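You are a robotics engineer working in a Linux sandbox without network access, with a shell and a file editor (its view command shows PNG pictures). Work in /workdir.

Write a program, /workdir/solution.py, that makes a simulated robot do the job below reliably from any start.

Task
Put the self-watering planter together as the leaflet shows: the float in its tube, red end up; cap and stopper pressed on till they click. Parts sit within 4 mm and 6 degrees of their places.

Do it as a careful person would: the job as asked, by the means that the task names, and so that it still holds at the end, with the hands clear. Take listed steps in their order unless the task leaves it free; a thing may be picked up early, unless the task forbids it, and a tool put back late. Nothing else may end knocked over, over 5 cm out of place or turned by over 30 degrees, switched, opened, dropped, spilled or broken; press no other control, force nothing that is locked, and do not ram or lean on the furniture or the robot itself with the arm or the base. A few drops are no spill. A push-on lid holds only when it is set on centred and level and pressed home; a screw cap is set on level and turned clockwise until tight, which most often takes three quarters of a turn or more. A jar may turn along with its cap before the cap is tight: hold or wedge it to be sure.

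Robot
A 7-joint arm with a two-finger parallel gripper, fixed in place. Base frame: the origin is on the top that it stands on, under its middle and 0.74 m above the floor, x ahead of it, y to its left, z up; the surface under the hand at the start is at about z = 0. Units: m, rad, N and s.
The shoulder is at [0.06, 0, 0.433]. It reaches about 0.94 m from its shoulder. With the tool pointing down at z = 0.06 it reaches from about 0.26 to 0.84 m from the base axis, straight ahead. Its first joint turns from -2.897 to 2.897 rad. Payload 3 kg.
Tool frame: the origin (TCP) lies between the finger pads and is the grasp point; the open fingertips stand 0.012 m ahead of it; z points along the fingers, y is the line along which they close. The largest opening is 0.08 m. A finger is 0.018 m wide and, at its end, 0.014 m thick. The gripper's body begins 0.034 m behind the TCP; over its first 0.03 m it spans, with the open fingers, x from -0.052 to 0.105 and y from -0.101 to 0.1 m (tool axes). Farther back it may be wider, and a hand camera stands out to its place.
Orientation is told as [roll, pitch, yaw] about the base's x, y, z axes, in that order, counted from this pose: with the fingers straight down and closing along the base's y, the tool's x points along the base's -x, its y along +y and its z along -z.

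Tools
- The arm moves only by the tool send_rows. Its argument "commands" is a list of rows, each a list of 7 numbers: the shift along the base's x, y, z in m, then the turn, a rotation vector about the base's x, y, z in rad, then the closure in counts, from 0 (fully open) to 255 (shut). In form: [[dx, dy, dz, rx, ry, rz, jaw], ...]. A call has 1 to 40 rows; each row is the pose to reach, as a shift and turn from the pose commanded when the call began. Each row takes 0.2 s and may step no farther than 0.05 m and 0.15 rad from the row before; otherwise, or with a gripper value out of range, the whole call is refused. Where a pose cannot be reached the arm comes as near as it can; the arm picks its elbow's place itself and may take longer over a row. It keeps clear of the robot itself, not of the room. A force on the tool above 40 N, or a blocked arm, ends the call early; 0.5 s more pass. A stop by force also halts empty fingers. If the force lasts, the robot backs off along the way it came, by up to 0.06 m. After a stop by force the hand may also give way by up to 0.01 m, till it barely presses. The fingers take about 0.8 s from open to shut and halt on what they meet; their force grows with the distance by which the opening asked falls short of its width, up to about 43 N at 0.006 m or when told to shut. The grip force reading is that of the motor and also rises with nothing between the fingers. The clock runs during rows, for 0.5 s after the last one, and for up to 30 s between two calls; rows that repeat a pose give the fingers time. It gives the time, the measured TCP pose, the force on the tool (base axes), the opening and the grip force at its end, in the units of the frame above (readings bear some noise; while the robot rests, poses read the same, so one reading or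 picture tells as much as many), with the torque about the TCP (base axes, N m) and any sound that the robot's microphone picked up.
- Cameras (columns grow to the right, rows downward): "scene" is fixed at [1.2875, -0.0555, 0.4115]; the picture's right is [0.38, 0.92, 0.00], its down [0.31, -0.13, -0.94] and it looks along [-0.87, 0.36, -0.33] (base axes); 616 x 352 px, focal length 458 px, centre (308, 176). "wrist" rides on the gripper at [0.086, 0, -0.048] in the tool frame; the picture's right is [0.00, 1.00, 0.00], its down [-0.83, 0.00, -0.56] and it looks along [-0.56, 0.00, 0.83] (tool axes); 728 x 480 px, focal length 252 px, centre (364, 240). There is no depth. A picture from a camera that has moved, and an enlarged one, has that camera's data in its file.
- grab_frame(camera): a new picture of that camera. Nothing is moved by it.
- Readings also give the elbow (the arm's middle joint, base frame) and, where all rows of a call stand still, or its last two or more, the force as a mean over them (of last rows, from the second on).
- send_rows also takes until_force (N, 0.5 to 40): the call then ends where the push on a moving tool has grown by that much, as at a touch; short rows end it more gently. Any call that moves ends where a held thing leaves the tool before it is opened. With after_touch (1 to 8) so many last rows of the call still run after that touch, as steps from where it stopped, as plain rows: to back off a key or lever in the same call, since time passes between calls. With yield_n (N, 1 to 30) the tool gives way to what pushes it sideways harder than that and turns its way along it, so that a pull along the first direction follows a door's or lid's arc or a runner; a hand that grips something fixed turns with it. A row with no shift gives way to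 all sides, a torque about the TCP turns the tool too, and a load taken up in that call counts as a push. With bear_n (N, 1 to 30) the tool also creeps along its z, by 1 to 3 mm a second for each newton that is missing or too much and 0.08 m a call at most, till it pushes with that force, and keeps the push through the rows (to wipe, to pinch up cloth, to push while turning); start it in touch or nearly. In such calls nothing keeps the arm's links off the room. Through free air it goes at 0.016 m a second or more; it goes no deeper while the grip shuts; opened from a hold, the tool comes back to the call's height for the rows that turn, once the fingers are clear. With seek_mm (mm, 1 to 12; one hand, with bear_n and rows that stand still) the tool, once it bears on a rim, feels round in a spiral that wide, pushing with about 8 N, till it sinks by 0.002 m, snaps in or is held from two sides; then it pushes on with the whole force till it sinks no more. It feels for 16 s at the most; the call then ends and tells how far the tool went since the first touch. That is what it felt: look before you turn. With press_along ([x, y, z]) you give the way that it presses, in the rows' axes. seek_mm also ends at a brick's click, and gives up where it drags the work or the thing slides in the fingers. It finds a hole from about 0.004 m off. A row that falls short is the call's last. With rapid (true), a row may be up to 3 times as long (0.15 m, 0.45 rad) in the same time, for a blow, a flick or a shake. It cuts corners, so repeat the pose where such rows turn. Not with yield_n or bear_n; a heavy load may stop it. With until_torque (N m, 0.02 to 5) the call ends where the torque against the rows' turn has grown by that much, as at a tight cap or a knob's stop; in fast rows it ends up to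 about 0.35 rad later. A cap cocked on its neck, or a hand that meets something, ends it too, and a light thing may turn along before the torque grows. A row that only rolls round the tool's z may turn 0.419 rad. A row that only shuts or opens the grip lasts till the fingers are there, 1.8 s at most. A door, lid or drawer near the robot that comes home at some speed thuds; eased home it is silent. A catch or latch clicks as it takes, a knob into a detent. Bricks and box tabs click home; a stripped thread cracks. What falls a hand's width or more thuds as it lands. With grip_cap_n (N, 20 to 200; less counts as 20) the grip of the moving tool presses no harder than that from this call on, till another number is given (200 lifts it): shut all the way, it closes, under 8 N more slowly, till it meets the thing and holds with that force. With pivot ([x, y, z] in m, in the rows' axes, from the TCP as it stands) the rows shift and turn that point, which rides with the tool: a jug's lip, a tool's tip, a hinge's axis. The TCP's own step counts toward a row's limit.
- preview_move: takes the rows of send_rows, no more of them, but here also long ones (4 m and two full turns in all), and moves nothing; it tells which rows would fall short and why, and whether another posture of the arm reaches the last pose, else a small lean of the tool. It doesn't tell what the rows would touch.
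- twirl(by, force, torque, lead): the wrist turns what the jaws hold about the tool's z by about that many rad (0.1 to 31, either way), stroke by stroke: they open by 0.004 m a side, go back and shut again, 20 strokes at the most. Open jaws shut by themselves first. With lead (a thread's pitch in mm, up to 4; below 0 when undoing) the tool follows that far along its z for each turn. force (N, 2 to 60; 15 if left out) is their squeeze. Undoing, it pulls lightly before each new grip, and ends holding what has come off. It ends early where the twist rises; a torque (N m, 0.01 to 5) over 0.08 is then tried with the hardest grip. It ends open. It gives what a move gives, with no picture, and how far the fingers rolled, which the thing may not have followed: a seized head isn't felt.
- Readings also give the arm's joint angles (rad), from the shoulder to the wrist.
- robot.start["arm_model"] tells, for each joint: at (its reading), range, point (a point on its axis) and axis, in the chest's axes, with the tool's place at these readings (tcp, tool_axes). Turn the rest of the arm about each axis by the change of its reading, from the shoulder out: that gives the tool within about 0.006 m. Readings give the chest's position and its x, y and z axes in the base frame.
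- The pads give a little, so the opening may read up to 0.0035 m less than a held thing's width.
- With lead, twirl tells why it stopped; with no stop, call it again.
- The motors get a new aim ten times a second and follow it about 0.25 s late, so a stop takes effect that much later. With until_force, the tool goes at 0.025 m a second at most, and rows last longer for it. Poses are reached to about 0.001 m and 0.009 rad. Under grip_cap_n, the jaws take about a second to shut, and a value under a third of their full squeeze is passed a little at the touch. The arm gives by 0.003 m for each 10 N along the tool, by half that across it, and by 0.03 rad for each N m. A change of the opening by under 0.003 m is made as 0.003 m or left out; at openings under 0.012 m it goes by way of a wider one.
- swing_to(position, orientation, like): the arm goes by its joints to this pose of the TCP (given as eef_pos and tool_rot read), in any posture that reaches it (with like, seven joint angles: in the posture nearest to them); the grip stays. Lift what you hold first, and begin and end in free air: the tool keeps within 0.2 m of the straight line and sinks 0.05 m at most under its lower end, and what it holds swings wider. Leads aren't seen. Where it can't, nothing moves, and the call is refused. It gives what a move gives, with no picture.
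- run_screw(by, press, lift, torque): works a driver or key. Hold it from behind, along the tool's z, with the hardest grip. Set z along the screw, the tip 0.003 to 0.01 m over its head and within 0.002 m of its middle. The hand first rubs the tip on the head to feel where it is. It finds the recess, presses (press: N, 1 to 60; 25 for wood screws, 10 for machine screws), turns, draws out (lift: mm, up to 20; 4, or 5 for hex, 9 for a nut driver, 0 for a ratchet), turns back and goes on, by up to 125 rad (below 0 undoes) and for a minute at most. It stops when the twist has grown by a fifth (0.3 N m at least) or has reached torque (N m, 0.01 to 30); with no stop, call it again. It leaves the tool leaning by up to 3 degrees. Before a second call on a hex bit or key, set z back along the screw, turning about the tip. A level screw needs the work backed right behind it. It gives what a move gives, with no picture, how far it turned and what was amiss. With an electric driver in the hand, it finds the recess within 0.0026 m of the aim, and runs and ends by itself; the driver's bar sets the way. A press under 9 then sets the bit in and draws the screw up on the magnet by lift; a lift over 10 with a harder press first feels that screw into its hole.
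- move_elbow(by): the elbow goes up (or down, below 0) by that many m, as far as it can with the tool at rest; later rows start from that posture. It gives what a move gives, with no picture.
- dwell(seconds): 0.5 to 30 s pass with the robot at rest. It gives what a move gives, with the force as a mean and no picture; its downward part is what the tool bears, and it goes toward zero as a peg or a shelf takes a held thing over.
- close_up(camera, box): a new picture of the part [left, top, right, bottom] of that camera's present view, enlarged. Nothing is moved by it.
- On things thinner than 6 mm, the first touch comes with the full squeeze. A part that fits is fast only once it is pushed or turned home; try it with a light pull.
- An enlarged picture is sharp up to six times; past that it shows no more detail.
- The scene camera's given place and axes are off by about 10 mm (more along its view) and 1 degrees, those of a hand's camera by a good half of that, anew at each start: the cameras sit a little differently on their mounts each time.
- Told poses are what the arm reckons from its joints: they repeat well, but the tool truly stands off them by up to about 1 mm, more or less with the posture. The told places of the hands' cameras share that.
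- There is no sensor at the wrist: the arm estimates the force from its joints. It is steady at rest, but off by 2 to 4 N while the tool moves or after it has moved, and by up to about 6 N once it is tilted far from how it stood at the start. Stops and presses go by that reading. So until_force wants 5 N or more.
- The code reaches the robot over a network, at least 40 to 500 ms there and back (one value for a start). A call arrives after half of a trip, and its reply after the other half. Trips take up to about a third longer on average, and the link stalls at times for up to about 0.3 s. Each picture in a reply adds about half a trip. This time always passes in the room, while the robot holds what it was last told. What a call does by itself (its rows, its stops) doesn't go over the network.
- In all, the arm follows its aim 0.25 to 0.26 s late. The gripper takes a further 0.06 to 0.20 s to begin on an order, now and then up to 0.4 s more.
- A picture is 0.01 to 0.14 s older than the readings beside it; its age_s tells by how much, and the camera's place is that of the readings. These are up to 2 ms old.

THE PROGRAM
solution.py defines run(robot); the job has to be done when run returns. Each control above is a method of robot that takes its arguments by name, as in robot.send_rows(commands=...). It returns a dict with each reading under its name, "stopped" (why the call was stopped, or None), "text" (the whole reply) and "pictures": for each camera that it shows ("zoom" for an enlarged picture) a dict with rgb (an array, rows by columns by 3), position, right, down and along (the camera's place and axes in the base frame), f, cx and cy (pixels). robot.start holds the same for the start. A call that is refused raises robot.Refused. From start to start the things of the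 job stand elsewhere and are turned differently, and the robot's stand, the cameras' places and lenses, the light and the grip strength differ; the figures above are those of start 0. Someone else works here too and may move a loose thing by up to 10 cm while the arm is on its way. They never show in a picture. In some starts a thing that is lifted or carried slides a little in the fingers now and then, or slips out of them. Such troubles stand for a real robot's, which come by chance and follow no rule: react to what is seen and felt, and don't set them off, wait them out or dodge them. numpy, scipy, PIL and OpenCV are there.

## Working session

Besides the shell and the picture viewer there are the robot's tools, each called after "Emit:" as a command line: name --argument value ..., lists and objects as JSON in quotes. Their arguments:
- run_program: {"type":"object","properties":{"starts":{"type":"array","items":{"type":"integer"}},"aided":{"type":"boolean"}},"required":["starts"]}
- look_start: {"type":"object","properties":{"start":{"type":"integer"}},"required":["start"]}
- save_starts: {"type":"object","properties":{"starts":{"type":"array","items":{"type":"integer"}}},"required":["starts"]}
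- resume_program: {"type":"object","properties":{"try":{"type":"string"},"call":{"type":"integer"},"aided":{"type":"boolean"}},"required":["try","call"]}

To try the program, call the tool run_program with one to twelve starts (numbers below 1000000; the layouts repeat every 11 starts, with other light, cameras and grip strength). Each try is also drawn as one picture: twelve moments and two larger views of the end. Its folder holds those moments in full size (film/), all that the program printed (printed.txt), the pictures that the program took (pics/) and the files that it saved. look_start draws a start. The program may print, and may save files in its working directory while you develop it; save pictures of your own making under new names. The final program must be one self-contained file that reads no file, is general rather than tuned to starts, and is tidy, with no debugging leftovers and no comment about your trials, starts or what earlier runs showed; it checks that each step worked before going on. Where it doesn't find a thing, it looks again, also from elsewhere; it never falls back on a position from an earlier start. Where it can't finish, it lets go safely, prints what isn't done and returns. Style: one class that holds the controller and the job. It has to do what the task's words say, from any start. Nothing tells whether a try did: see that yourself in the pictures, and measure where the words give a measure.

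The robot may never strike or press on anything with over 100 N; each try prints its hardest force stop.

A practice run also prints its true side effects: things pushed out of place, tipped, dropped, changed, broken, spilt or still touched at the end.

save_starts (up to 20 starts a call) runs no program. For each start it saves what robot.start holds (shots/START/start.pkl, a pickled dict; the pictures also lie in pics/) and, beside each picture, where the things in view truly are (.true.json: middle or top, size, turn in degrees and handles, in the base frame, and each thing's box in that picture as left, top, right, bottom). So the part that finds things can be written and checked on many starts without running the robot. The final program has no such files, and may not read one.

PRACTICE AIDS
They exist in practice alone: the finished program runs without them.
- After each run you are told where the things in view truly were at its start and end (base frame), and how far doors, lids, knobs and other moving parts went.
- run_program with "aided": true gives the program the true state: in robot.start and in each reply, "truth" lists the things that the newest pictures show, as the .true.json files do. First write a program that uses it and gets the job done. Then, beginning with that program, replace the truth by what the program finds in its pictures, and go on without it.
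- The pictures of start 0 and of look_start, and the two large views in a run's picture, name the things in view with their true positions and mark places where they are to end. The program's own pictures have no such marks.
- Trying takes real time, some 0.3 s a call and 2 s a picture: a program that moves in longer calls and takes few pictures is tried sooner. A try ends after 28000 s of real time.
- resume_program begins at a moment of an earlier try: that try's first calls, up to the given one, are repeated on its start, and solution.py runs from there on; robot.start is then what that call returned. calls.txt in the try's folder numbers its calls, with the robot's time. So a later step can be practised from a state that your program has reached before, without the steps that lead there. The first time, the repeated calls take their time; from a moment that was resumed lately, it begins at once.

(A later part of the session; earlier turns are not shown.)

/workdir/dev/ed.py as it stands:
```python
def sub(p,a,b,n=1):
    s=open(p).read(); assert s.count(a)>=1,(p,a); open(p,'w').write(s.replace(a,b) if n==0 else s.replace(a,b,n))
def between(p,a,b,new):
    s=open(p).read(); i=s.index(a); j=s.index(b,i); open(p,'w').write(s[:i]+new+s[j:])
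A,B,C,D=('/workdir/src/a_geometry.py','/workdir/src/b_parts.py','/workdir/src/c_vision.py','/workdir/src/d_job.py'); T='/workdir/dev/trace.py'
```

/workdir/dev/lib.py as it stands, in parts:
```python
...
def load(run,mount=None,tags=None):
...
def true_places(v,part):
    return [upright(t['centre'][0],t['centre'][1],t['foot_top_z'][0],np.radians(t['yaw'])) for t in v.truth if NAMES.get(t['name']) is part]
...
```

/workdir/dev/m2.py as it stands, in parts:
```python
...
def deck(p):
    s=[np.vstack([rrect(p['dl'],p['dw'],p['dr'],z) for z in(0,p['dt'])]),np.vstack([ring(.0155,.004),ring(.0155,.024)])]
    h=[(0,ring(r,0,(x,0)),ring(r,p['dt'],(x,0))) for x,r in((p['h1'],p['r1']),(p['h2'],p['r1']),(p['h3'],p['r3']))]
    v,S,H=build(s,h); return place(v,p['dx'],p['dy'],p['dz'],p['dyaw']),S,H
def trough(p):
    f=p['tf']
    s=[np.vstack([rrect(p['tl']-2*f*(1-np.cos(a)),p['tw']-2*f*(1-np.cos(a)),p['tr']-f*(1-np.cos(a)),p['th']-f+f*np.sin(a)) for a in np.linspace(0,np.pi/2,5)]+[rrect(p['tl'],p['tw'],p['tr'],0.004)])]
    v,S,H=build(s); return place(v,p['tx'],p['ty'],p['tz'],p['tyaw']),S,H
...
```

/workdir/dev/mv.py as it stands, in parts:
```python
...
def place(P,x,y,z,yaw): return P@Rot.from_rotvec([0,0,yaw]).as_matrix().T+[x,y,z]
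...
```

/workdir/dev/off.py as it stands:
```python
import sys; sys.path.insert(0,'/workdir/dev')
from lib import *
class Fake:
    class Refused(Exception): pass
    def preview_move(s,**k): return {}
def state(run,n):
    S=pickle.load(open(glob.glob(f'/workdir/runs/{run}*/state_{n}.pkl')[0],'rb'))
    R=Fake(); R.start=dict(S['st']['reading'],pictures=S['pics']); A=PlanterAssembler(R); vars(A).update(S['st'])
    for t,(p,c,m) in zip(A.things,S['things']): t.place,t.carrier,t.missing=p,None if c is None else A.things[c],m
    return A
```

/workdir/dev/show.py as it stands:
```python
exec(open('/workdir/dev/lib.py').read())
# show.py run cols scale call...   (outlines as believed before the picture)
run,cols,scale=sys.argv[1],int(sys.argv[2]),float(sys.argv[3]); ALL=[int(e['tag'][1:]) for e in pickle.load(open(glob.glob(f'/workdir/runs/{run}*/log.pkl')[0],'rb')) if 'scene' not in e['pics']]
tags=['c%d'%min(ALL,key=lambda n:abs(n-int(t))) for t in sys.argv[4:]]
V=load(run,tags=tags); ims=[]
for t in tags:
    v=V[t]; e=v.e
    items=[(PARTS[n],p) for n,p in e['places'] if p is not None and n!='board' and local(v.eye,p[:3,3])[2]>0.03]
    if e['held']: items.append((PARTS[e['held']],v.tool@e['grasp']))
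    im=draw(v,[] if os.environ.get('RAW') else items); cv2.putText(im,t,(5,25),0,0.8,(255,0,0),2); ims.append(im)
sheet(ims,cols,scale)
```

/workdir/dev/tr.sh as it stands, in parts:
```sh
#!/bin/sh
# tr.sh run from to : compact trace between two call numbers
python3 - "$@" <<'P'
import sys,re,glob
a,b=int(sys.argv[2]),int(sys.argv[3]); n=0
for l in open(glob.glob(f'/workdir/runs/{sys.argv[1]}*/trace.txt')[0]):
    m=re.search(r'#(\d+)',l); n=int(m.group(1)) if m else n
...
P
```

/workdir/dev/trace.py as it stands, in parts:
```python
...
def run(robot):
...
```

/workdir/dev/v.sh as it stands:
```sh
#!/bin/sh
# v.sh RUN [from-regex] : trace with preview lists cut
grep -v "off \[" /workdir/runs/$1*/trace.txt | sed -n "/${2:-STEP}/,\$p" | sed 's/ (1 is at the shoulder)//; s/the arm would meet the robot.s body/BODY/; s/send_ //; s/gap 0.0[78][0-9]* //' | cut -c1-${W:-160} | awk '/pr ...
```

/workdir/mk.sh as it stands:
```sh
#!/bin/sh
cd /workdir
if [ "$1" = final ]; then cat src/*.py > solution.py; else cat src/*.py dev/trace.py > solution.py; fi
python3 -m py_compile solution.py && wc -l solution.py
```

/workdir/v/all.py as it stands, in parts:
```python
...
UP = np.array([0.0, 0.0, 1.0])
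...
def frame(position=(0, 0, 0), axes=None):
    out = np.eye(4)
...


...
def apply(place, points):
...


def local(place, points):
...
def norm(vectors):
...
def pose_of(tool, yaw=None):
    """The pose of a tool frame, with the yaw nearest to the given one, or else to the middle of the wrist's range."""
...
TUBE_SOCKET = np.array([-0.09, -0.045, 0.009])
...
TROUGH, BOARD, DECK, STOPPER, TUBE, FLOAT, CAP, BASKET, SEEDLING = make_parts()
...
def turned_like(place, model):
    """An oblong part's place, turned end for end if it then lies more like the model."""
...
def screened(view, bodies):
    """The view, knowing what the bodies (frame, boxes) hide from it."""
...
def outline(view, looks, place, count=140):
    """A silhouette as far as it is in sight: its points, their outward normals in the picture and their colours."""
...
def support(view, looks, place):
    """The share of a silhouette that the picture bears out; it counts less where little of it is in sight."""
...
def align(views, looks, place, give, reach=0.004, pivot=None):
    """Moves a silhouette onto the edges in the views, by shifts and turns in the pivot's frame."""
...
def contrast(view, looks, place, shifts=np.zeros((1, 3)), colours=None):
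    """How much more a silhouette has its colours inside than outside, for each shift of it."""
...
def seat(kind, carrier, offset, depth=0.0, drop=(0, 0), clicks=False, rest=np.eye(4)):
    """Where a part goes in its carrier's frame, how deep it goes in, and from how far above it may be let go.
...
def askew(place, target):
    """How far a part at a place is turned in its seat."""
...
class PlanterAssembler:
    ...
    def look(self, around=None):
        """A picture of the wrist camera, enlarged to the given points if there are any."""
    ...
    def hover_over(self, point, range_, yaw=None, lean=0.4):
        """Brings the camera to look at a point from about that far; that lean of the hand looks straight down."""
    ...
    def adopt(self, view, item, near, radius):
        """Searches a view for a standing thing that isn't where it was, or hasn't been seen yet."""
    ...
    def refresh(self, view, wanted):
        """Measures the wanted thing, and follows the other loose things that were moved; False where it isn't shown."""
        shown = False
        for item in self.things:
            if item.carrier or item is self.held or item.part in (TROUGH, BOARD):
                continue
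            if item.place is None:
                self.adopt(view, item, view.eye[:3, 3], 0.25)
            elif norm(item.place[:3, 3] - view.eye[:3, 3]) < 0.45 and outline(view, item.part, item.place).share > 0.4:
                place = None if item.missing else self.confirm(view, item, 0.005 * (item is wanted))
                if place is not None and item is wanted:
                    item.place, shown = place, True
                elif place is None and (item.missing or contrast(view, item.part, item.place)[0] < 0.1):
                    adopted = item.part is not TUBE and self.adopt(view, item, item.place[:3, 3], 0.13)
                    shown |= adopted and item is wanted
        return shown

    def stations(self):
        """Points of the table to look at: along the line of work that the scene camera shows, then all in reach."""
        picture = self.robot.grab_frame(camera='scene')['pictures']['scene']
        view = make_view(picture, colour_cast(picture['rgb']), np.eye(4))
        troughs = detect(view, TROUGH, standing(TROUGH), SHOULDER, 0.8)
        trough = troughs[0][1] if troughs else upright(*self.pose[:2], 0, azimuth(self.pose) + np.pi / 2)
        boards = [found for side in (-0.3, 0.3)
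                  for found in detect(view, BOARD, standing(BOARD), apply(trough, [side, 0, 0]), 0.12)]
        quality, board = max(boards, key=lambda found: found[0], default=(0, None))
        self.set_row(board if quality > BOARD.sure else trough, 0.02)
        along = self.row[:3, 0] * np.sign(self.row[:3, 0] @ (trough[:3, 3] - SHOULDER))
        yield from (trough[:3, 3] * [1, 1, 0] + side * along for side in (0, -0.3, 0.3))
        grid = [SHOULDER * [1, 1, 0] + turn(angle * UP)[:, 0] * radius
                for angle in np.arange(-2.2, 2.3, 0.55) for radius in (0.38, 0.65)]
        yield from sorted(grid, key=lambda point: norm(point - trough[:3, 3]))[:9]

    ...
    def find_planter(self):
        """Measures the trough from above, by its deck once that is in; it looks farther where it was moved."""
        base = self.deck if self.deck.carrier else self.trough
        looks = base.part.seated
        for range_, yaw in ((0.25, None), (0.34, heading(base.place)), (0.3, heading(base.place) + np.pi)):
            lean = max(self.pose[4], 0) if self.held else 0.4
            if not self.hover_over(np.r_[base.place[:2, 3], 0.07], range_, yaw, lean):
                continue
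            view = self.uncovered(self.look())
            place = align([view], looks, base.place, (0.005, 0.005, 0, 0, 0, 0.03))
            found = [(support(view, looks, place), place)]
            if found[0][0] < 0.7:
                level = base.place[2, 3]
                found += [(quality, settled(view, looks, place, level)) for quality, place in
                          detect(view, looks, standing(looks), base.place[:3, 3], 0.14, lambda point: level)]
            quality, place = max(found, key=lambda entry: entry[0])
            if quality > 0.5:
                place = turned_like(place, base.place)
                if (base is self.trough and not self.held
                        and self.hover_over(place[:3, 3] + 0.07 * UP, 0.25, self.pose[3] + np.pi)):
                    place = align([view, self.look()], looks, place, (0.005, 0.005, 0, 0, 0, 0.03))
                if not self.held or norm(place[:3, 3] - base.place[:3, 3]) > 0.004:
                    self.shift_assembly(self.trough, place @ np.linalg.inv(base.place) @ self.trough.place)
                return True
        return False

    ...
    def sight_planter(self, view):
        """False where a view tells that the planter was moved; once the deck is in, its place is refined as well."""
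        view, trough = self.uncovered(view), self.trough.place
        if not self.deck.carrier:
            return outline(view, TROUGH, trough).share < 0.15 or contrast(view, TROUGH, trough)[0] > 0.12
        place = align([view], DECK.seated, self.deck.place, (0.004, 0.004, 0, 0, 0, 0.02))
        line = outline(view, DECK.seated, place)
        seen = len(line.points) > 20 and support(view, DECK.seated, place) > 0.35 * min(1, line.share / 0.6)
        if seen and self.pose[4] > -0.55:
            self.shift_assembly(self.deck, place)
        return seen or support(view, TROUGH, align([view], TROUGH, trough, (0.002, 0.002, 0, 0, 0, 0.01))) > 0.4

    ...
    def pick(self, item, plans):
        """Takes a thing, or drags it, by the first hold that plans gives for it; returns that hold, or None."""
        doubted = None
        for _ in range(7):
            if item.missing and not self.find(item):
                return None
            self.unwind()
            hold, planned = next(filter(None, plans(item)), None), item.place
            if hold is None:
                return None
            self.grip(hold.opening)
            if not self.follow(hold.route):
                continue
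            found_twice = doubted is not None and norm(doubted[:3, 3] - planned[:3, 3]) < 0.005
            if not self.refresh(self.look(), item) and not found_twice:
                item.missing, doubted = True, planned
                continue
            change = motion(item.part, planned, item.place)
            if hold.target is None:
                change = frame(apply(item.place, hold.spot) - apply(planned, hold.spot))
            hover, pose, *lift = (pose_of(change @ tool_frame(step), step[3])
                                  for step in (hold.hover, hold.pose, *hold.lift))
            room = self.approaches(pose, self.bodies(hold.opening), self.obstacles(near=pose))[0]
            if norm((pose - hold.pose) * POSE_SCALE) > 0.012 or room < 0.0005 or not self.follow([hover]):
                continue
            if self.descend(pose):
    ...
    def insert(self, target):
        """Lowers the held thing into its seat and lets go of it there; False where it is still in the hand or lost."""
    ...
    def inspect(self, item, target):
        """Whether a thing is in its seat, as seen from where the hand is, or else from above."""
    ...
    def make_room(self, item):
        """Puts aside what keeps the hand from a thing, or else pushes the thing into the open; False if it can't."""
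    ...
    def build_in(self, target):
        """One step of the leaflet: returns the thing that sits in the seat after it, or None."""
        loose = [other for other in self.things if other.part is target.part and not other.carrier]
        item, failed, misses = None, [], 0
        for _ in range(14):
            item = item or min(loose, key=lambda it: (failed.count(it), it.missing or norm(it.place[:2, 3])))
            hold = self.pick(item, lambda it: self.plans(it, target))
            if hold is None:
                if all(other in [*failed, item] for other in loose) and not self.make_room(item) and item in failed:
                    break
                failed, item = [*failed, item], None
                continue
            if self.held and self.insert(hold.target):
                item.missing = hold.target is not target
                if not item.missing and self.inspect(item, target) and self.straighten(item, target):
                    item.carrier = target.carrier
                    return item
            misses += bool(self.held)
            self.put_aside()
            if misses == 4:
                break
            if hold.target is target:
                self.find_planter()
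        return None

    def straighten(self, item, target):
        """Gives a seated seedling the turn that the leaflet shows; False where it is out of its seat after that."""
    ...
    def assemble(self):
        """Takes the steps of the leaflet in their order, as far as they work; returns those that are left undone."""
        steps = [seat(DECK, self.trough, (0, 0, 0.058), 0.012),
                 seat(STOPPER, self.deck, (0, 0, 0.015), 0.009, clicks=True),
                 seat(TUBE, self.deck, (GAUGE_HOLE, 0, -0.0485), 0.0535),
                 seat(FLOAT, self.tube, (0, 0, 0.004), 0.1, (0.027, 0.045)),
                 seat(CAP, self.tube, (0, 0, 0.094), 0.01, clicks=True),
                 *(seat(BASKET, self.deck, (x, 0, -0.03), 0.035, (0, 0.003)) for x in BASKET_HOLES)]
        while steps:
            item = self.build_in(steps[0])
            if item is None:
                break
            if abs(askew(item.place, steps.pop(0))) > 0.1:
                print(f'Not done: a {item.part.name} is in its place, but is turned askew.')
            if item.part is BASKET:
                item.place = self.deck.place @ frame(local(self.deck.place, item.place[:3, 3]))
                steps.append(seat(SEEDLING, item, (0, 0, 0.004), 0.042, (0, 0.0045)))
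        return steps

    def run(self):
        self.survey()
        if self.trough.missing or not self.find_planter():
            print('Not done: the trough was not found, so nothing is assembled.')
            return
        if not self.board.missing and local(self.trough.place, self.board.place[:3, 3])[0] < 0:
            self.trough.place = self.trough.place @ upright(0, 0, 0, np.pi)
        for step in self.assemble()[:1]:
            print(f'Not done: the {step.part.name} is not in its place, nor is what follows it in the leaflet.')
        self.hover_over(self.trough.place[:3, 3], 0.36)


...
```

```bash
cd /workdir; cat > /tmp/e.py <<'E'
exec(open('dev/ed.py').read())
sub(D,"""        shown = False
        for item in self.things:
""","""        shown = False
        self.follow_board(view)
        for item in self.things:
""")
sub(D,"""    def stations(self):""",'''    def follow_board(self, view):
        """Takes note where a view shows that the board was moved, with the tube that stands in its rack."""
        before = self.board.place
        if (not self.board.missing and norm(before[:3, 3] - view.eye[:3, 3]) < 0.45
                and outline(view, BOARD, before).share > 0.5 and support(view, BOARD, before) < BOARD.sure
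                and self.adopt(view, self.board, before[:3, 3], 0.13)):
            self.board.place = turned_like(self.board.place, before)
            if norm(self.tube.place[:3, 3] - apply(before, TUBE_SOCKET)) < 0.005:
                self.tube.place = self.board.place @ frame(TUBE_SOCKET)

    def stations(self):''')
between(D,"""            if hold is None:
                if all(other in [*failed, item]""","""            if self.held and self.insert(hold.target):""","""            if hold is None:
                failed.append(item)
                if failed.count(item) == 1:
                    if not item.missing and self.hover_over(item.place[:3, 3], 0.3):
                        self.refresh(self.look(), item)
                elif not self.make_room(item) and all(failed.count(other) > 1 for other in loose):
                    break
                item = None
                continue
""")
sub(D,"for _ in range(14):\n            item = item or","for _ in range(16):\n            item = item or")
between(D,"""        while steps:
            item = self.build_in(steps[0])""","""    def run(self):""",'''        done = []
        while steps:
            item = self.build_in(steps[0])
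            if item is None:
                break
            done.append((item, steps.pop(0)))
            if item.part is BASKET:
                item.place = self.deck.place @ frame(local(self.deck.place, item.place[:3, 3]))
                steps.append(seat(SEEDLING, item, (0, 0, 0.004), 0.042, (0, 0.0045)))
        return done, steps

    def check_over(self, done):
        """A last look at the seedlings, which a touch may have turned; tells what isn't as the leaflet shows."""
        for item, target in done:
            if item.part is SEEDLING:
                self.hover_over(item.place[:3, 3] + 0.07 * UP, 0.22)
                if not (self.inspect(item, target) and self.straighten(item, target)):
                    print('Not done: a seedling is no longer in its basket.')
                elif abs(askew(item.place, target)) > 0.1:
                    print('Not done: a seedling is in its basket, but is turned askew.')

''')
sub(D,'''"""Takes the steps of the leaflet in their order, as far as they work; returns those that are left undone."""''','''"""Takes the steps of the leaflet in their order, as far as they work; returns those done and those left."""''')
sub(D,"""        for step in self.assemble()[:1]:
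""","""        done, left = self.assemble()
        self.check_over(done)
        for step in left[:1]:
""")
E
python3 /tmp/e.py; cat dev/trace.py | head -90; grep -n "^def turned_like" -A5 src/*.py
```

```text
# ---- development only
import pickle, time, os
_LOG=[]; _T={'truth':[]}
_N={'planter trough':'trough','planter deck':'deck','filler stopper':'stopper','gauge tube':'tube','gauge float':'float','gauge cap':'cap','net basket':'basket','seedling plug':'seedling','seedling board':'board'}
np.set_printoptions(precision=3,suppress=True,linewidth=200)
_F=open('trace.txt','w')
def _p(*a): print(*a,file=_F,flush=True)
def _err(item,place=None):
    place=item.place if place is None else place
    if place is None: return 'None'
    c=apply(place,item.part.middle if item.part is not BOARD else [0,0,.018]); L=[t for t in _T['truth'] if _N.get(t['name'])==item.part.name]
    if not L: return '%s@%s'%(item.part.name,c)
    t=min(L,key=lambda t:norm(c-t['centre']))
    return '%s@%s err%s'%(item.part.name,c,((c-t['centre'])*1e3).round(1))+(' dyaw%.1f'%np.degrees(wrap(heading(place)-np.radians(t['yaw']),item.part.symmetry)) if item.part.symmetry else '')+' tilt%.1f/%s'%(np.degrees(tilt(place)),t['tilt'])
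class _Proxy:
    def __init__(s,r): s._r=r; s.start=r.start; s.Refused=r.Refused; s.n=0
    def __getattr__(s,name):
        def f(**k):
            s.n+=1
            A=_T.get('A'); D=_T.get('drop')
            if name=='send_rows' and D and A.held and _T.get('carry') and A.held.part.name in D and D[A.held.part.name]:
                rows=[list(x) for x in k['commands']]; f=D[A.held.part.name].pop(0)
                if f>=0:
                    i=min(len(rows)-1,int(f if f>=1 else f*len(rows))); j=255*(1-(A.width+0.012)/0.08)
                    rows=rows[:i+1]+[x[:6]+[j] for x in (rows[i+1:]+[rows[-1]]*5)[:4]]
                    s._r.send_rows(commands=rows[-40:] if len(rows)<=40 else rows[:40]); k=dict(commands=[[0]*6+[255]]); _p('DROP',A.held.part.name,i)
            try: r=getattr(s._r,name)(**k)
            except s._r.Refused as e: _p('   #%d REFUSED'%s.n,name,str(e)[:200]); raise
            if r.get('truth') and r.get('pictures'): _T['truth']=r['truth']
            A=_T.get('A')
            if name=='preview_move':
                if r.get('would fall short'): _p('   #%d preview %d rows:'%(s.n,len(k['commands'])),str(r['would fall short'])[:130])
            elif name in('grab_frame','close_up'):
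                _LOG.append(dict(tag='c%d'%s.n,pics={k:dict(p,rgb=cv2.imencode('.jpg',p['rgb'],[1,97])[1].tobytes()) for k,p in r['pictures'].items()},gains=A.gains,pos=A.reading['eef_pos'],rot=A.reading['tool_rot'],gap=A.reading['finger_gap'],truth=_T['truth'],mount=A.mount,grasp=A.grasp,held=A.held and A.held.part.name,places=[(t.part.name,t.place) for t in A.things]))
            else:
                _p('   #%d t%.0f %s'%(s.n,r['time'],name[:5]),np.array(r['eef_pos']),np.array(r['tool_rot'][::-1]).round(2),'gap',r['finger_gap'],'F',r['wrist_force'],'q',np.array(r['joint angles']).round(1),k.get('until_force',''),r.get('heard') or '',(r['stopped'] or '').replace('the force on the tool changed by as much as was asked','touch').split(';')[0][11:120],(r['text'][:300] if 'seek_mm' in k else ''))
            return r
        return f
def _wrap(name,show):
    f=getattr(PlanterAssembler,name)
    def g(self,*a,**k):
        t0=time.process_time(); r=f(self,*a,**k)
        _p(name,'#%d'%self.robot.n,'%.1fs'%(time.process_time()-t0),show(self,r,*a)); return r
    setattr(PlanterAssembler,name,g)
_wrap('study',lambda s,r,*a:(s.mount[:3,3]*1e3).round(1).tolist()+[t.part.name for t in s.things if t.missing])
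_wrap('survey',lambda s,r:'\n   '+'\n   '.join(_err(t) for t in s.things))
_wrap('plan',lambda s,r,i,t,h:(i.part.name,r and (r.pose,round(r.opening,3),r.way,round(r.cost,2))))
_wrap('plan_tow',lambda s,r,h:r and (r.pose,len(r.lift),r.lift[-1],r.spot))
_wrap('drag',lambda s,r,i,*a:_err(i))
_wrap('plan_shove',lambda s,r,h:r and (r.pose,r.lift[-1]))
_wrap('refresh',lambda s,r,v,i:(r,_err(i)))
_wrap('find',lambda s,r,i:(r,_err(i)))
_wrap('pick',lambda s,r,i,t:(bool(r),i.part.name,'drag' if r and not r.target else 'aside' if r and not r.target.carrier else ''))
_wrap('find_planter',lambda s,r:(r,_err(s.trough)))
_wrap('between_fingers',lambda s,r,i:(r,_err(i)))
_wrap('sight_load',lambda s,r,v:(_err(s.held,tool_frame(s.pose)@s.grasp),round(support(v,s.held.part,tool_frame(s.pose)@s.grasp),2)))
_wrap('sight_planter',lambda s,r,v:(r,_err(s.deck if s.deck.carrier else s.trough)))
_wrap('insert',lambda s,r,t:(r,t.part.name))
_wrap('lower',lambda s,r,t,h,d,sp:(r,t.part.name,((s.pose-h)[:3]*1e3).round(1),round(d*1e3),h[3:].round(2)))
_wrap('inspect',lambda s,r,i,t:(r,_err(i),(local(t.carrier.place@t.offset,i.place[:3,3])*1e3).round(1)))
for _n in globals().get('_MORE',()): _wrap(_n,lambda s,r,*a:str(r)[:60])
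_send=PlanterAssembler.send
def _send2(s,poses,**o):
    r=_send(s,poses,**o)
    if not s.reading['stopped']: _p('      off',((s.pose-poses[-1])*1e3).round(1).tolist())
    return r
PlanterAssembler.send=_send2
_bring=PlanterAssembler.bring_over
def _bring2(s,t):
    _T['carry']=bool(t.carrier)
    try: return _bring(s,t)
    finally: _T['carry']=False
PlanterAssembler.bring_over=_bring2
_locate=locate
def locate(views,looks,hints,ground):
    r=_locate(views,looks,hints,ground); _p('locate',len(views),len(hints),round(r[0],2),apply(r[1],looks.middle),round(np.degrees(tilt(r[1])))); return r
_wrap('low_way',lambda s,r,g:np.array(r)[:,:4].round(2).tolist() if r else r)
_wrap('twist',lambda s,r,i,t:(r,_err(i)))
_PARTS={p.name:p for p in (TROUGH,BOARD,DECK,STOPPER,TUBE,FLOAT,CAP,BASKET,SEEDLING)}
_build=PlanterAssembler.build_in; _T['done']=[]; _T['skip']=[]
def _build2(s,target):
    if _T['skip']:
        i=_T['skip'].pop(0); _T['done'].append(i)
        if i<0: r=thing(-1,target.part); r.place=seat_place(target); return r
        return s.things[i]
    ids=[id(t) for t in s.things]
    st={k:v for k,v in vars(s).items() if k not in('robot','things','trough','deck','stopper','cap','float','board','tube','held')}
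    pickle.dump(dict(st=st,things=[(t.place,t.carrier and ids.index(id(t.carrier)),t.missing) for t in s.things],done=_T['done'],pics=_T['pics']),open('state_%d.pkl'%s.robot.n,'wb'))
src/b_parts.py:116:def turned_like(place, model):
src/b_parts.py-117-    """An oblong part's place, turned end for end if it then lies more like the model."""
src/b_parts.py-118-    return place @ upright(0, 0, 0, np.pi * (place[:3, 0] @ model[:3, 0] < 0))
src/b_parts.py-119-
src/b_parts.py-120-
src/b_parts.py-121-def motion(kind, before, after):
```

```bash
cd /workdir; W=175 dev/v.sh 045_start201 | sed -n 1,60p
```

```text
STEP #31 deck
plan #32 1.0s ('deck', (array([ 0.112,  0.264,  0.022,  0.859,  0.68 , -0.   ]), np.float64(0.048), array([0., 0., 1.]), np.float64(3.18)))
   #33 t76 [0.488 0.294 0.243] [0.01 0.4  0.  ] gap 0.048 F [1.7, 0.9, 1.5] q [ 0.7  0.4 -0.2  2.1  0.3  1.1  0.3]    
   #34 t81 [0.112 0.264 0.077] [ 0.85  0.68 -0.01] gap 0.048 F [-1.0, -0.9, 2.6] q [1.1 0.5 0.1 2.6 0.3 0.7 0.1]    
refresh #35 0.2s (True, 'deck@[0.111 0.264 0.012] err[-0.7 -0.8 -0.1] dyaw-0.2 tilt0.0/0')
   #36 t83 [0.112 0.265 0.077] [0.86 0.68 0.  ] gap 0.048 F [-0.6, -0.1, 2.1] q [1.1 0.5 0.1 2.6 0.3 0.7 0.1]    
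   #37 t87 [0.111 0.264 0.022] [0.87 0.68 0.  ] gap 0.048 F [1.7, -0.1, 3.6] q [1.1 0.7 0.1 2.5 0.3 0.6 0.1] 7   
between_fingers #38 0.1s (np.True_, 'deck@[0.111 0.264 0.012] err[-0.7 -0.8 -0.1] dyaw-0.2 tilt0.0/0')
   #39 t89 [0.111 0.264 0.022] [ 0.86  0.68 -0.  ] gap 0.0293 F [1.1, -0.1, 2.2] q [1.1 0.7 0.1 2.5 0.3 0.6 0.1]    
   #40 t94 [0.111 0.283 0.121] [0.87 0.68 0.  ] gap 0.0293 F [-0.2, 0.8, 1.6] q [1.1 0.4 0.2 2.6 0.3 0.8 0.2]    
pick #40 8.9s (True, 'deck', '')
low_way #40 0.6s [[0.11, 0.28, 0.12, 0.87], [0.43, 0.29, 0.12, 1.25]]
   #42 t100 [0.427 0.293 0.117] [1.25 0.68 0.  ] gap 0.0293 F [0.7, -0.5, 4.2] q [ 0.9  0.7 -0.1  2.  -0.2  1.1 -0.3]    
sight_load #43 0.1s ('deck@[0.427 0.293 0.108] err[-1.1 -0.6  0.6] dyaw0.3 tilt0.3/0', np.float64(0.95))
sight_planter #43 0.0s (np.False_, 'trough@[0.427 0.293 0.035] err[-0.  -1.3  0. ] dyaw-0.1 tilt0.0/0')
   #45 t105 [0.378 0.375 0.226] [ 2.09  0.6  -0.  ] gap 0.0293 F [1.1, -1.7, 3.6] q [ 1.1  0.3 -0.1  2.2 -0.6  1.  -0.6]    
find_planter #46 1.1s (True, 'trough@[0.431 0.294 0.035] err[ 4.4 -0.1  0. ] dyaw-0.4 tilt0.0/0')
low_way #46 0.4s [[0.38, 0.37, 0.23, 2.09], [0.43, 0.29, 0.23, 1.25]]
   #48 t111 [0.432 0.293 0.117] [1.25 0.68 0.  ] gap 0.0293 F [0.9, -0.4, 3.3] q [ 0.9  0.7 -0.2  2.  -0.2  1.1 -0.3]    
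sight_load #49 0.1s ('deck@[0.432 0.293 0.107] err[-1.2 -0.8  0.4] dyaw-0.4 tilt0.2/0', np.float64(0.92))
sight_planter #49 0.0s (np.True_, 'trough@[0.431 0.294 0.035] err[ 4.4 -0.1  0. ] dyaw-0.4 tilt0.0/0')
   #50 t114 [0.432 0.294 0.096] [1.25 0.68 0.  ] gap 0.0293 F [-2.0, 0.9, 1.8] q [ 0.9  0.7 -0.1  2.  -0.2  1.1 -0.3] 15   
   #51 t116 [0.433 0.294 0.091] [ 1.25  0.68 -0.  ] gap 0.0293 F [0.3, -0.3, 3.7] q [ 0.9  0.7 -0.1  1.9 -0.2  1.1 -0.3] 6  row 5: touch 
   #52 t118 [0.432 0.294 0.091] [1.25 0.68 0.  ] gap 0.0293 F [0.9, -2.3, 3.4] q [ 0.9  0.7 -0.1  2.  -0.2  1.1 -0.3] 6  row 3: touch 
   #53 t119 [0.433 0.294 0.095] [1.25 0.68 0.  ] gap 0.0293 F [2.5, 0.0, 2.7] q [ 0.9  0.7 -0.1  2.  -0.2  1.1 -0.3] 15   
   #54 t122 [0.433 0.294 0.089] [ 1.24  0.69 -0.01] gap 0.0293 F [-0.2, 1.4, 2.5] q [ 0.9  0.7 -0.1  1.9 -0.2  1.1 -0.3] 6  row 6: touch 
   #55 t123 [0.434 0.293 0.088] [ 1.25  0.68 -0.01] gap 0.0293 F [-0.1, -1.1, 4.3] q [ 0.9  0.7 -0.1  1.9 -0.2  1.1 -0.3] 6  row 4: touch 
   #56 t125 [0.432 0.296 0.095] [1.25 0.68 0.01] gap 0.0293 F [0.3, 0.4, 2.5] q [ 0.9  0.7 -0.1  1.9 -0.2  1.1 -0.3] 15   
   #57 t126 [0.432 0.296 0.092] [1.26 0.68 0.01] gap 0.0293 F [0.0, -0.3, 3.4] q [ 0.9  0.7 -0.1  1.9 -0.2  1.1 -0.3] 6  row 5: touch 
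   #58 t128 [0.432 0.296 0.092] [1.26 0.68 0.01] gap 0.0293 F [0.6, -1.6, 3.1] q [ 0.9  0.7 -0.1  1.9 -0.2  1.1 -0.3] 6  row 4: touch 
   #59 t130 [0.431 0.295 0.096] [ 1.24  0.68 -0.  ] gap 0.0293 F [1.1, -0.3, 1.5] q [ 0.9  0.7 -0.1  2.  -0.2  1.1 -0.3] 15   
   #60 t131 [0.431 0.295 0.092] [1.25 0.68 0.  ] gap 0.0293 F [0.3, 1.6, 4.3] q [ 0.9  0.7 -0.1  1.9 -0.2  1.1 -0.3] 6  row 5: touch 
   #61 t133 [0.43  0.295 0.092] [1.25 0.68 0.  ] gap 0.0293 F [-0.6, 0.9, 3.7] q [ 0.9  0.7 -0.1  2.  -0.2  1.1 -0.3] 6  row 3: touch 
   #62 t135 [0.431 0.294 0.096] [ 1.25  0.68 -0.  ] gap 0.0293 F [-0.7, -0.1, 2.0] q [ 0.9  0.7 -0.1  2.  -0.2  1.1 -0.3] 15   
   #63 t136 [0.43  0.294 0.092] [1.25 0.68 0.  ] gap 0.0293 F [-0.4, 1.1, 5.1] q [ 0.9  0.7 -0.1  2.  -0.2  1.1 -0.3] 6  row 5: touch 
   #64 t138 [0.43  0.294 0.092] [1.25 0.68 0.  ] gap 0.0293 F [-0.9, 1.5, 4.7] q [ 0.9  0.7 -0.1  1.9 -0.2  1.1 -0.3] 6  row 3: touch 
   #65 t140 [0.431 0.291 0.096] [ 1.25  0.68 -0.  ] gap 0.0293 F [1.0, 1.3, 3.1] q [ 0.9  0.7 -0.1  2.  -0.2  1.1 -0.3] 15   
   #66 t141 [0.432 0.292 0.091] [ 1.25  0.68 -0.  ] gap 0.0293 F [0.4, 0.5, 4.2] q [ 0.9  0.7 -0.1  2.  -0.2  1.1 -0.3] 6  row 5: touch 
   #67 t143 [0.431 0.292 0.091] [ 1.25  0.68 -0.01] gap 0.0293 F [0.8, 2.6, 3.0] q [ 0.9  0.7 -0.1  2.  -0.2  1.1 -0.3] 6  row 4: touch 
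   #68 t145 [0.433 0.293 0.096] [1.25 0.68 0.  ] gap 0.0293 F [1.1, 0.5, 3.3] q [ 0.9  0.7 -0.1  2.  -0.2  1.1 -0.3] 15   
   #69 t146 [0.433 0.292 0.092] [ 1.24  0.68 -0.  ] gap 0.0293 F [0.3, -0.6, 2.2] q [ 0.9  0.7 -0.1  1.9 -0.2  1.1 -0.3] 6  row 5: touch 
   #70 t148 [0.433 0.292 0.091] [ 1.24  0.68 -0.  ] gap 0.0293 F [-1.0, 1.0, 3.6] q [ 0.9  0.7 -0.1  1.9 -0.2  1.1 -0.3] 6  row 4: touch 
lower #70 0.1s (False, 'deck', array([ 1.5, -1.7, 11.9]), 0, array([ 1.25,  0.68, -0.  ]))
   #71 t150 [0.433 0.293 0.117] [1.24 0.68 0.  ] gap 0.0293 F [1.4, 1.1, 1.3] q [ 0.9  0.7 -0.1  2.  -0.2  1.1 -0.3]    
low_way #71 0.3s [[0.43, 0.29, 0.12, 1.24], [0.43, 0.29, 0.12, 1.25]]
   #73 t152 [0.432 0.294 0.116] [1.24 0.68 0.  ] gap 0.0293 F [0.5, -0.8, 0.4] q [ 0.9  0.7 -0.1  2.  -0.2  1.1 -0.3]    
sight_load #74 0.1s ('deck@[0.432 0.294 0.107] err[-0.6 -0.9  0.7] dyaw0.3 tilt1.6/1', np.float64(0.9))
sight_planter #74 0.0s (np.False_, 'trough@[0.431 0.294 0.035] err[ 4.4 -0.1  0. ] dyaw-0.4 tilt0.0/0')
   #75 t156 [0.431 0.294 0.096] [1.27 0.71 0.  ] gap 0.0293 F [0.2, 0.5, 2.6] q [ 0.9  0.7 -0.1  1.9 -0.3  1.1 -0.3] 15   
   #76 t158 [0.432 0.294 0.089] [ 1.27  0.71 -0.01] gap 0.0293 F [-0.1, 0.4, 2.2] q [ 0.9  0.8 -0.1  1.9 -0.3  1.1 -0.3] 6  row 6: touch 
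   #77 t159 [0.432 0.293 0.089] [ 1.27  0.71 -0.  ] gap 0.0293 F [0.7, 1.5, 2.8] q [ 0.9  0.8 -0.1  1.9 -0.3  1.1 -0.3] 6  row 4: touch 
   #78 t161 [0.433 0.293 0.096] [1.27 0.71 0.01] gap 0.0293 F [-1.8, 0.1, 5.2] q [ 0.9  0.7 -0.1  1.9 -0.3  1.1 -0.3] 15   
   #79 t163 [0.434 0.294 0.091] [1.28 0.72 0.01] gap 0.0293 F [-2.1, 1.7, 6.1] q [ 0.9  0.8 -0.1  1.9 -0.3  1.1 -0.3] 6  row 5: touch 
   #80 t164 [0.433 0.294 0.091] [1.27 0.71 0.01] gap 0.0293 F [0.5, -0.1, 4.5] q [ 0.9  0.8 -0.1  1.9 -0.3  1.1 -0.3] 6  row 3: touch 
   #81 t166 [0.432 0.295 0.095] [1.26 0.7  0.  ] gap 0.0293 F [1.4, 0.7, 2.7] q [ 0.9  0.7 -0.1  1.9 -0.2  1.1 -0.3] 15   
   #82 t168 [0.432 0.295 0.092] [1.26 0.71 0.  ] gap 0.029 F [-0.9, -1.0, 4.2] q [ 0.9  0.8 -0.1  1.9 -0.3  1.1 -0.3] 6  row 5: touch 
   #83 t169 [0.432 0.295 0.092] [1.26 0.71 0.  ] gap 0.029 F [-0.5, -2.0, 4.4] q [ 0.9  0.8 -0.1  1.9 -0.3  1.1 -0.3] 6  row 3: touch 
   #84 t171 [0.43  0.295 0.096] [1.26 0.71 0.  ] gap 0.029 F [0.1, -2.0, 3.8] q [ 0.9  0.7 -0.1  1.9 -0.3  1.1 -0.3] 15   
   #85 t173 [0.43  0.296 0.091] [1.26 0.71 0.  ] gap 0.029 F [-0.1, 0.1, 5.5] q [ 0.9  0.7 -0.1  1.9 -0.3  1.1 -0.3] 6  row 5: touch 
   #86 t174 [0.43  0.296 0.092] [1.26 0.71 0.  ] gap 0.029 F [-0.3, 0.4, 5.3] q [ 0.9  0.7 -0.1  1.9 -0.3  1.1 -0.3] 6  row 3: touch 
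```

```bash
cd /workdir/dev; python3 show.py 045_start201 2 0.9 43 46 49 74; cat > t71.py <<'E'
from off import *
import re
for d in sorted(glob.glob('/workdir/runs/04[45]_*')+glob.glob('/workdir/runs/03[34]_*')):
    if not os.path.exists(d+'/log.pkl'): continue
    run=os.path.basename(d)
    tags=['c'+m[1] for l in open(d+'/trace.txt') if (m:=re.match(r"sight_planter #(\d+).*trough@",l))][:2]
    V=load(run,tags=tags)
    for t,v in V.items():
        e=v.e; p=[p for n,p in e['places'] if n=='trough'][0]
        u=screened(v,[(v.tool@e['grasp'],DECK.bounds)])
        line=outline(u,TROUGH,p); f=align([u],TROUGH,p,(0.004,0.004,0,0,0,0.02)); tr=true_places(v,TROUGH)[0]
        print(run,t,'lean %.2f share %.2f contrast %.2f support %.2f'%(pose_of(v.tool)[4],line.share,contrast(u,TROUGH,p)[0],support(u,TROUGH,f)/min(1,line.share/0.6+1e-9)),((p-tr)[:2,3]*1e3).round(1),((f-tr)[:2,3]*1e3).round(1))
E
python3 t71.py
```

```text
033_start25 c39 lean 0.68 share 0.00 contrast 0.00 support 0.00 [-0.3 -1.3] [-0.3 -1.3]
033_start26 c39 lean 0.68 share 0.00 contrast 0.00 support 0.00 [-1.4 -2.3] [-1.4 -2.3]
033_start27 c39 lean -0.32 share 0.20 contrast 0.23 support 0.75 [2.1 1.3] [2.9 2.5]
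033_start28 c40 lean 0.00 share 0.37 contrast 0.49 support 0.54 [-0.6 -0.2] [-1.2 -2.9]
033_start29 c38 lean -0.11 share 0.54 contrast 0.67 support 0.17 [1.  1.2] [-0.4  0.7]Traceback (most recent call last):
  File "/workdir/dev/t71.py", line 10, in <module>
    u=screened(v,[(v.tool@e['grasp'],DECK.bounds)])
                   ~~~~~~^~~~~~~~~~~
ValueError: matmul: Input operand 1 does not have enough dimensions (has 0, gufunc core with signature (n?,k),(k,m?)->(n?,m?) requires 1)
```

View /workdir/v/a.png

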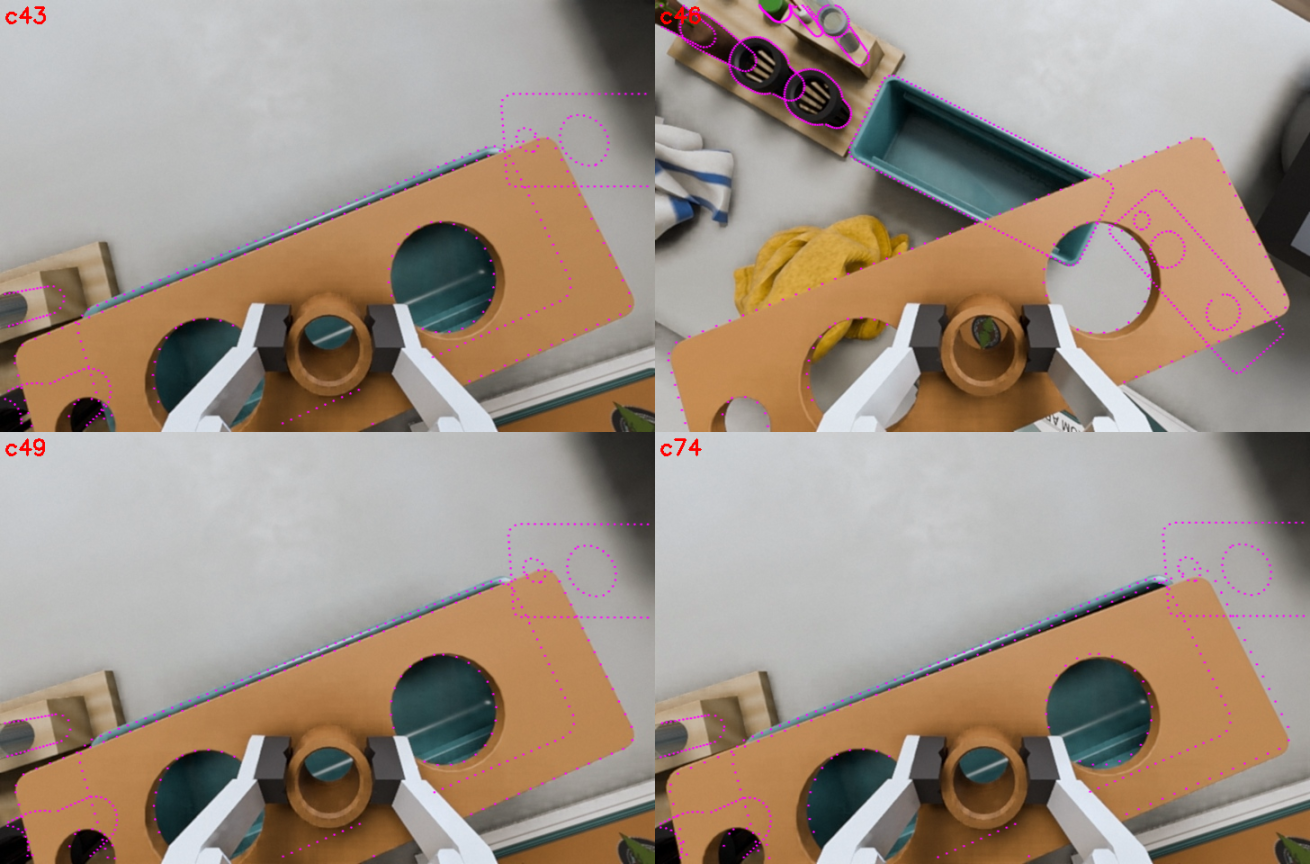

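```bash
cd /workdir; cat > /tmp/e.py <<'E'
exec(open('dev/ed.py').read())
sub(D,"""            return outline(view, TROUGH, trough).share < 0.15 or contrast(view, TROUGH, trough)[0] > 0.12
""","""            share, fit = outline(view, TROUGH, trough).share, align([view], TROUGH, trough, (0.002, 0.002, 0, 0, 0, 0))
            return share < 0.15 or contrast(view, TROUGH, trough)[0] > 0.12 or support(view, TROUGH, fit) > 0.5 * share
""")
sub(D,"if not self.held or norm(place[:3, 3] - base.place[:3, 3]) > 0.004:","if not self.held or norm(place[:3, 3] - base.place[:3, 3]) > 0.008:")
E
python3 /tmp/e.py; cd dev; sed -i "s/e=v.e; p=/e=v.e\n        if not e['held']: continue\n        p=/" t71.py; python3 t71.py | grep "start20\|start21"; cd ..; ./mk.sh; awk 'length>120' src/*.py; cat dev/s.sh
```

```text
045_start200 c43 lean 0.32 share 0.42 contrast 0.68 support 0.88 [0.3 0.2] [0.2 0.6]
045_start201 c43 lean 0.68 share 0.22 contrast 0.00 support 0.71 [-0.  -1.3] [-1.  -1.6]
045_start201 c49 lean 0.68 share 0.02 contrast 0.00 support 0.00 [ 4.4 -0.1] [ 4.4 -0.1]
045_start202 c42 lean 0.54 share 0.00 contrast 0.00 support 0.00 [-0.6  0.2] [-0.6  0.2]
045_start203 c47 lean -0.32 share 0.19 contrast 0.20 support 0.38 [ 0.7 -0.4] [4.6 0.8]
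045_start204 c44 lean 0.00 share 0.38 contrast 0.30 support 0.53 [-1.2  0.5] [-4.2 -4.2]
045_start205 c34 lean -0.11 share 0.47 contrast 0.31 support 0.09 [-0.7 -0.9] [ 0.2 -1.4]
045_start205 c63 lean -0.00 share 0.32 contrast 0.41 support 0.67 [-0.5 -1.4] [-1.1 -4.2]
045_start206 c67 lean 0.68 share 0.00 contrast 0.00 support 0.00 [0.2 0.6] [0.2 0.6]
045_start207 c62 lean 0.00 share 0.44 contrast 0.42 support 0.16 [-0.1 -1. ] [-2.1 -0.6]
045_start208 c43 lean 0.68 share 0.06 contrast 0.00 support 0.00 [ 0.6 -1.8] [ 0.6 -1.8]
045_start209 c44 lean 0.00 share 0.27 contrast 0.43 support 0.84 [-0.5 -1.4] [ 1.3 -2.3]
045_start210 c43 lean -0.00 share 0.31 contrast 0.43 support 0.59 [-1.2 -0.5] [ 0.2 -0.5]
2189 solution.py
#!/bin/sh
for r in "$@"; do for d in /workdir/runs/$r*; do n=$(basename $d); echo "== $n"; /workdir/dev/tr.sh $n 0 9999 "^(STEP|DROP|locate|twist|lower|find |find_pl.*False|put|pick.*(aside|False)|between.*False|sight_pl.*False|inspect.*(seedl|False)|plan.*None)|block|limit|left the|REFUS" | sed -E "s/@\[[^]]*\]//; s/tilt0.0\/0//; s/^STEP (#[0-9]+) (.*)/\n\1\2:/; s/^lower #[0-9]+ \((True|False), '[a-z]+', \((\[[^]]*\])\).*/\1\2/; s/^ *(#[0-9]+) .*left the tool.*/\1 LEFT/; s/^(inspect.*), \(\[.*/\1/" | tr -d "'(),"| cut -c1-140 | tr '\n' ' ' | sed -E 's/ +/ /g; s/True//g; s/ #[0-9]+ ([a-z]+) None/ NONE/g; s/(plan NONE )+/noplan /g; s/ locate [0-9] [0-9]+/ L/g'; echo; cat $d/printed.txt; done; done
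```

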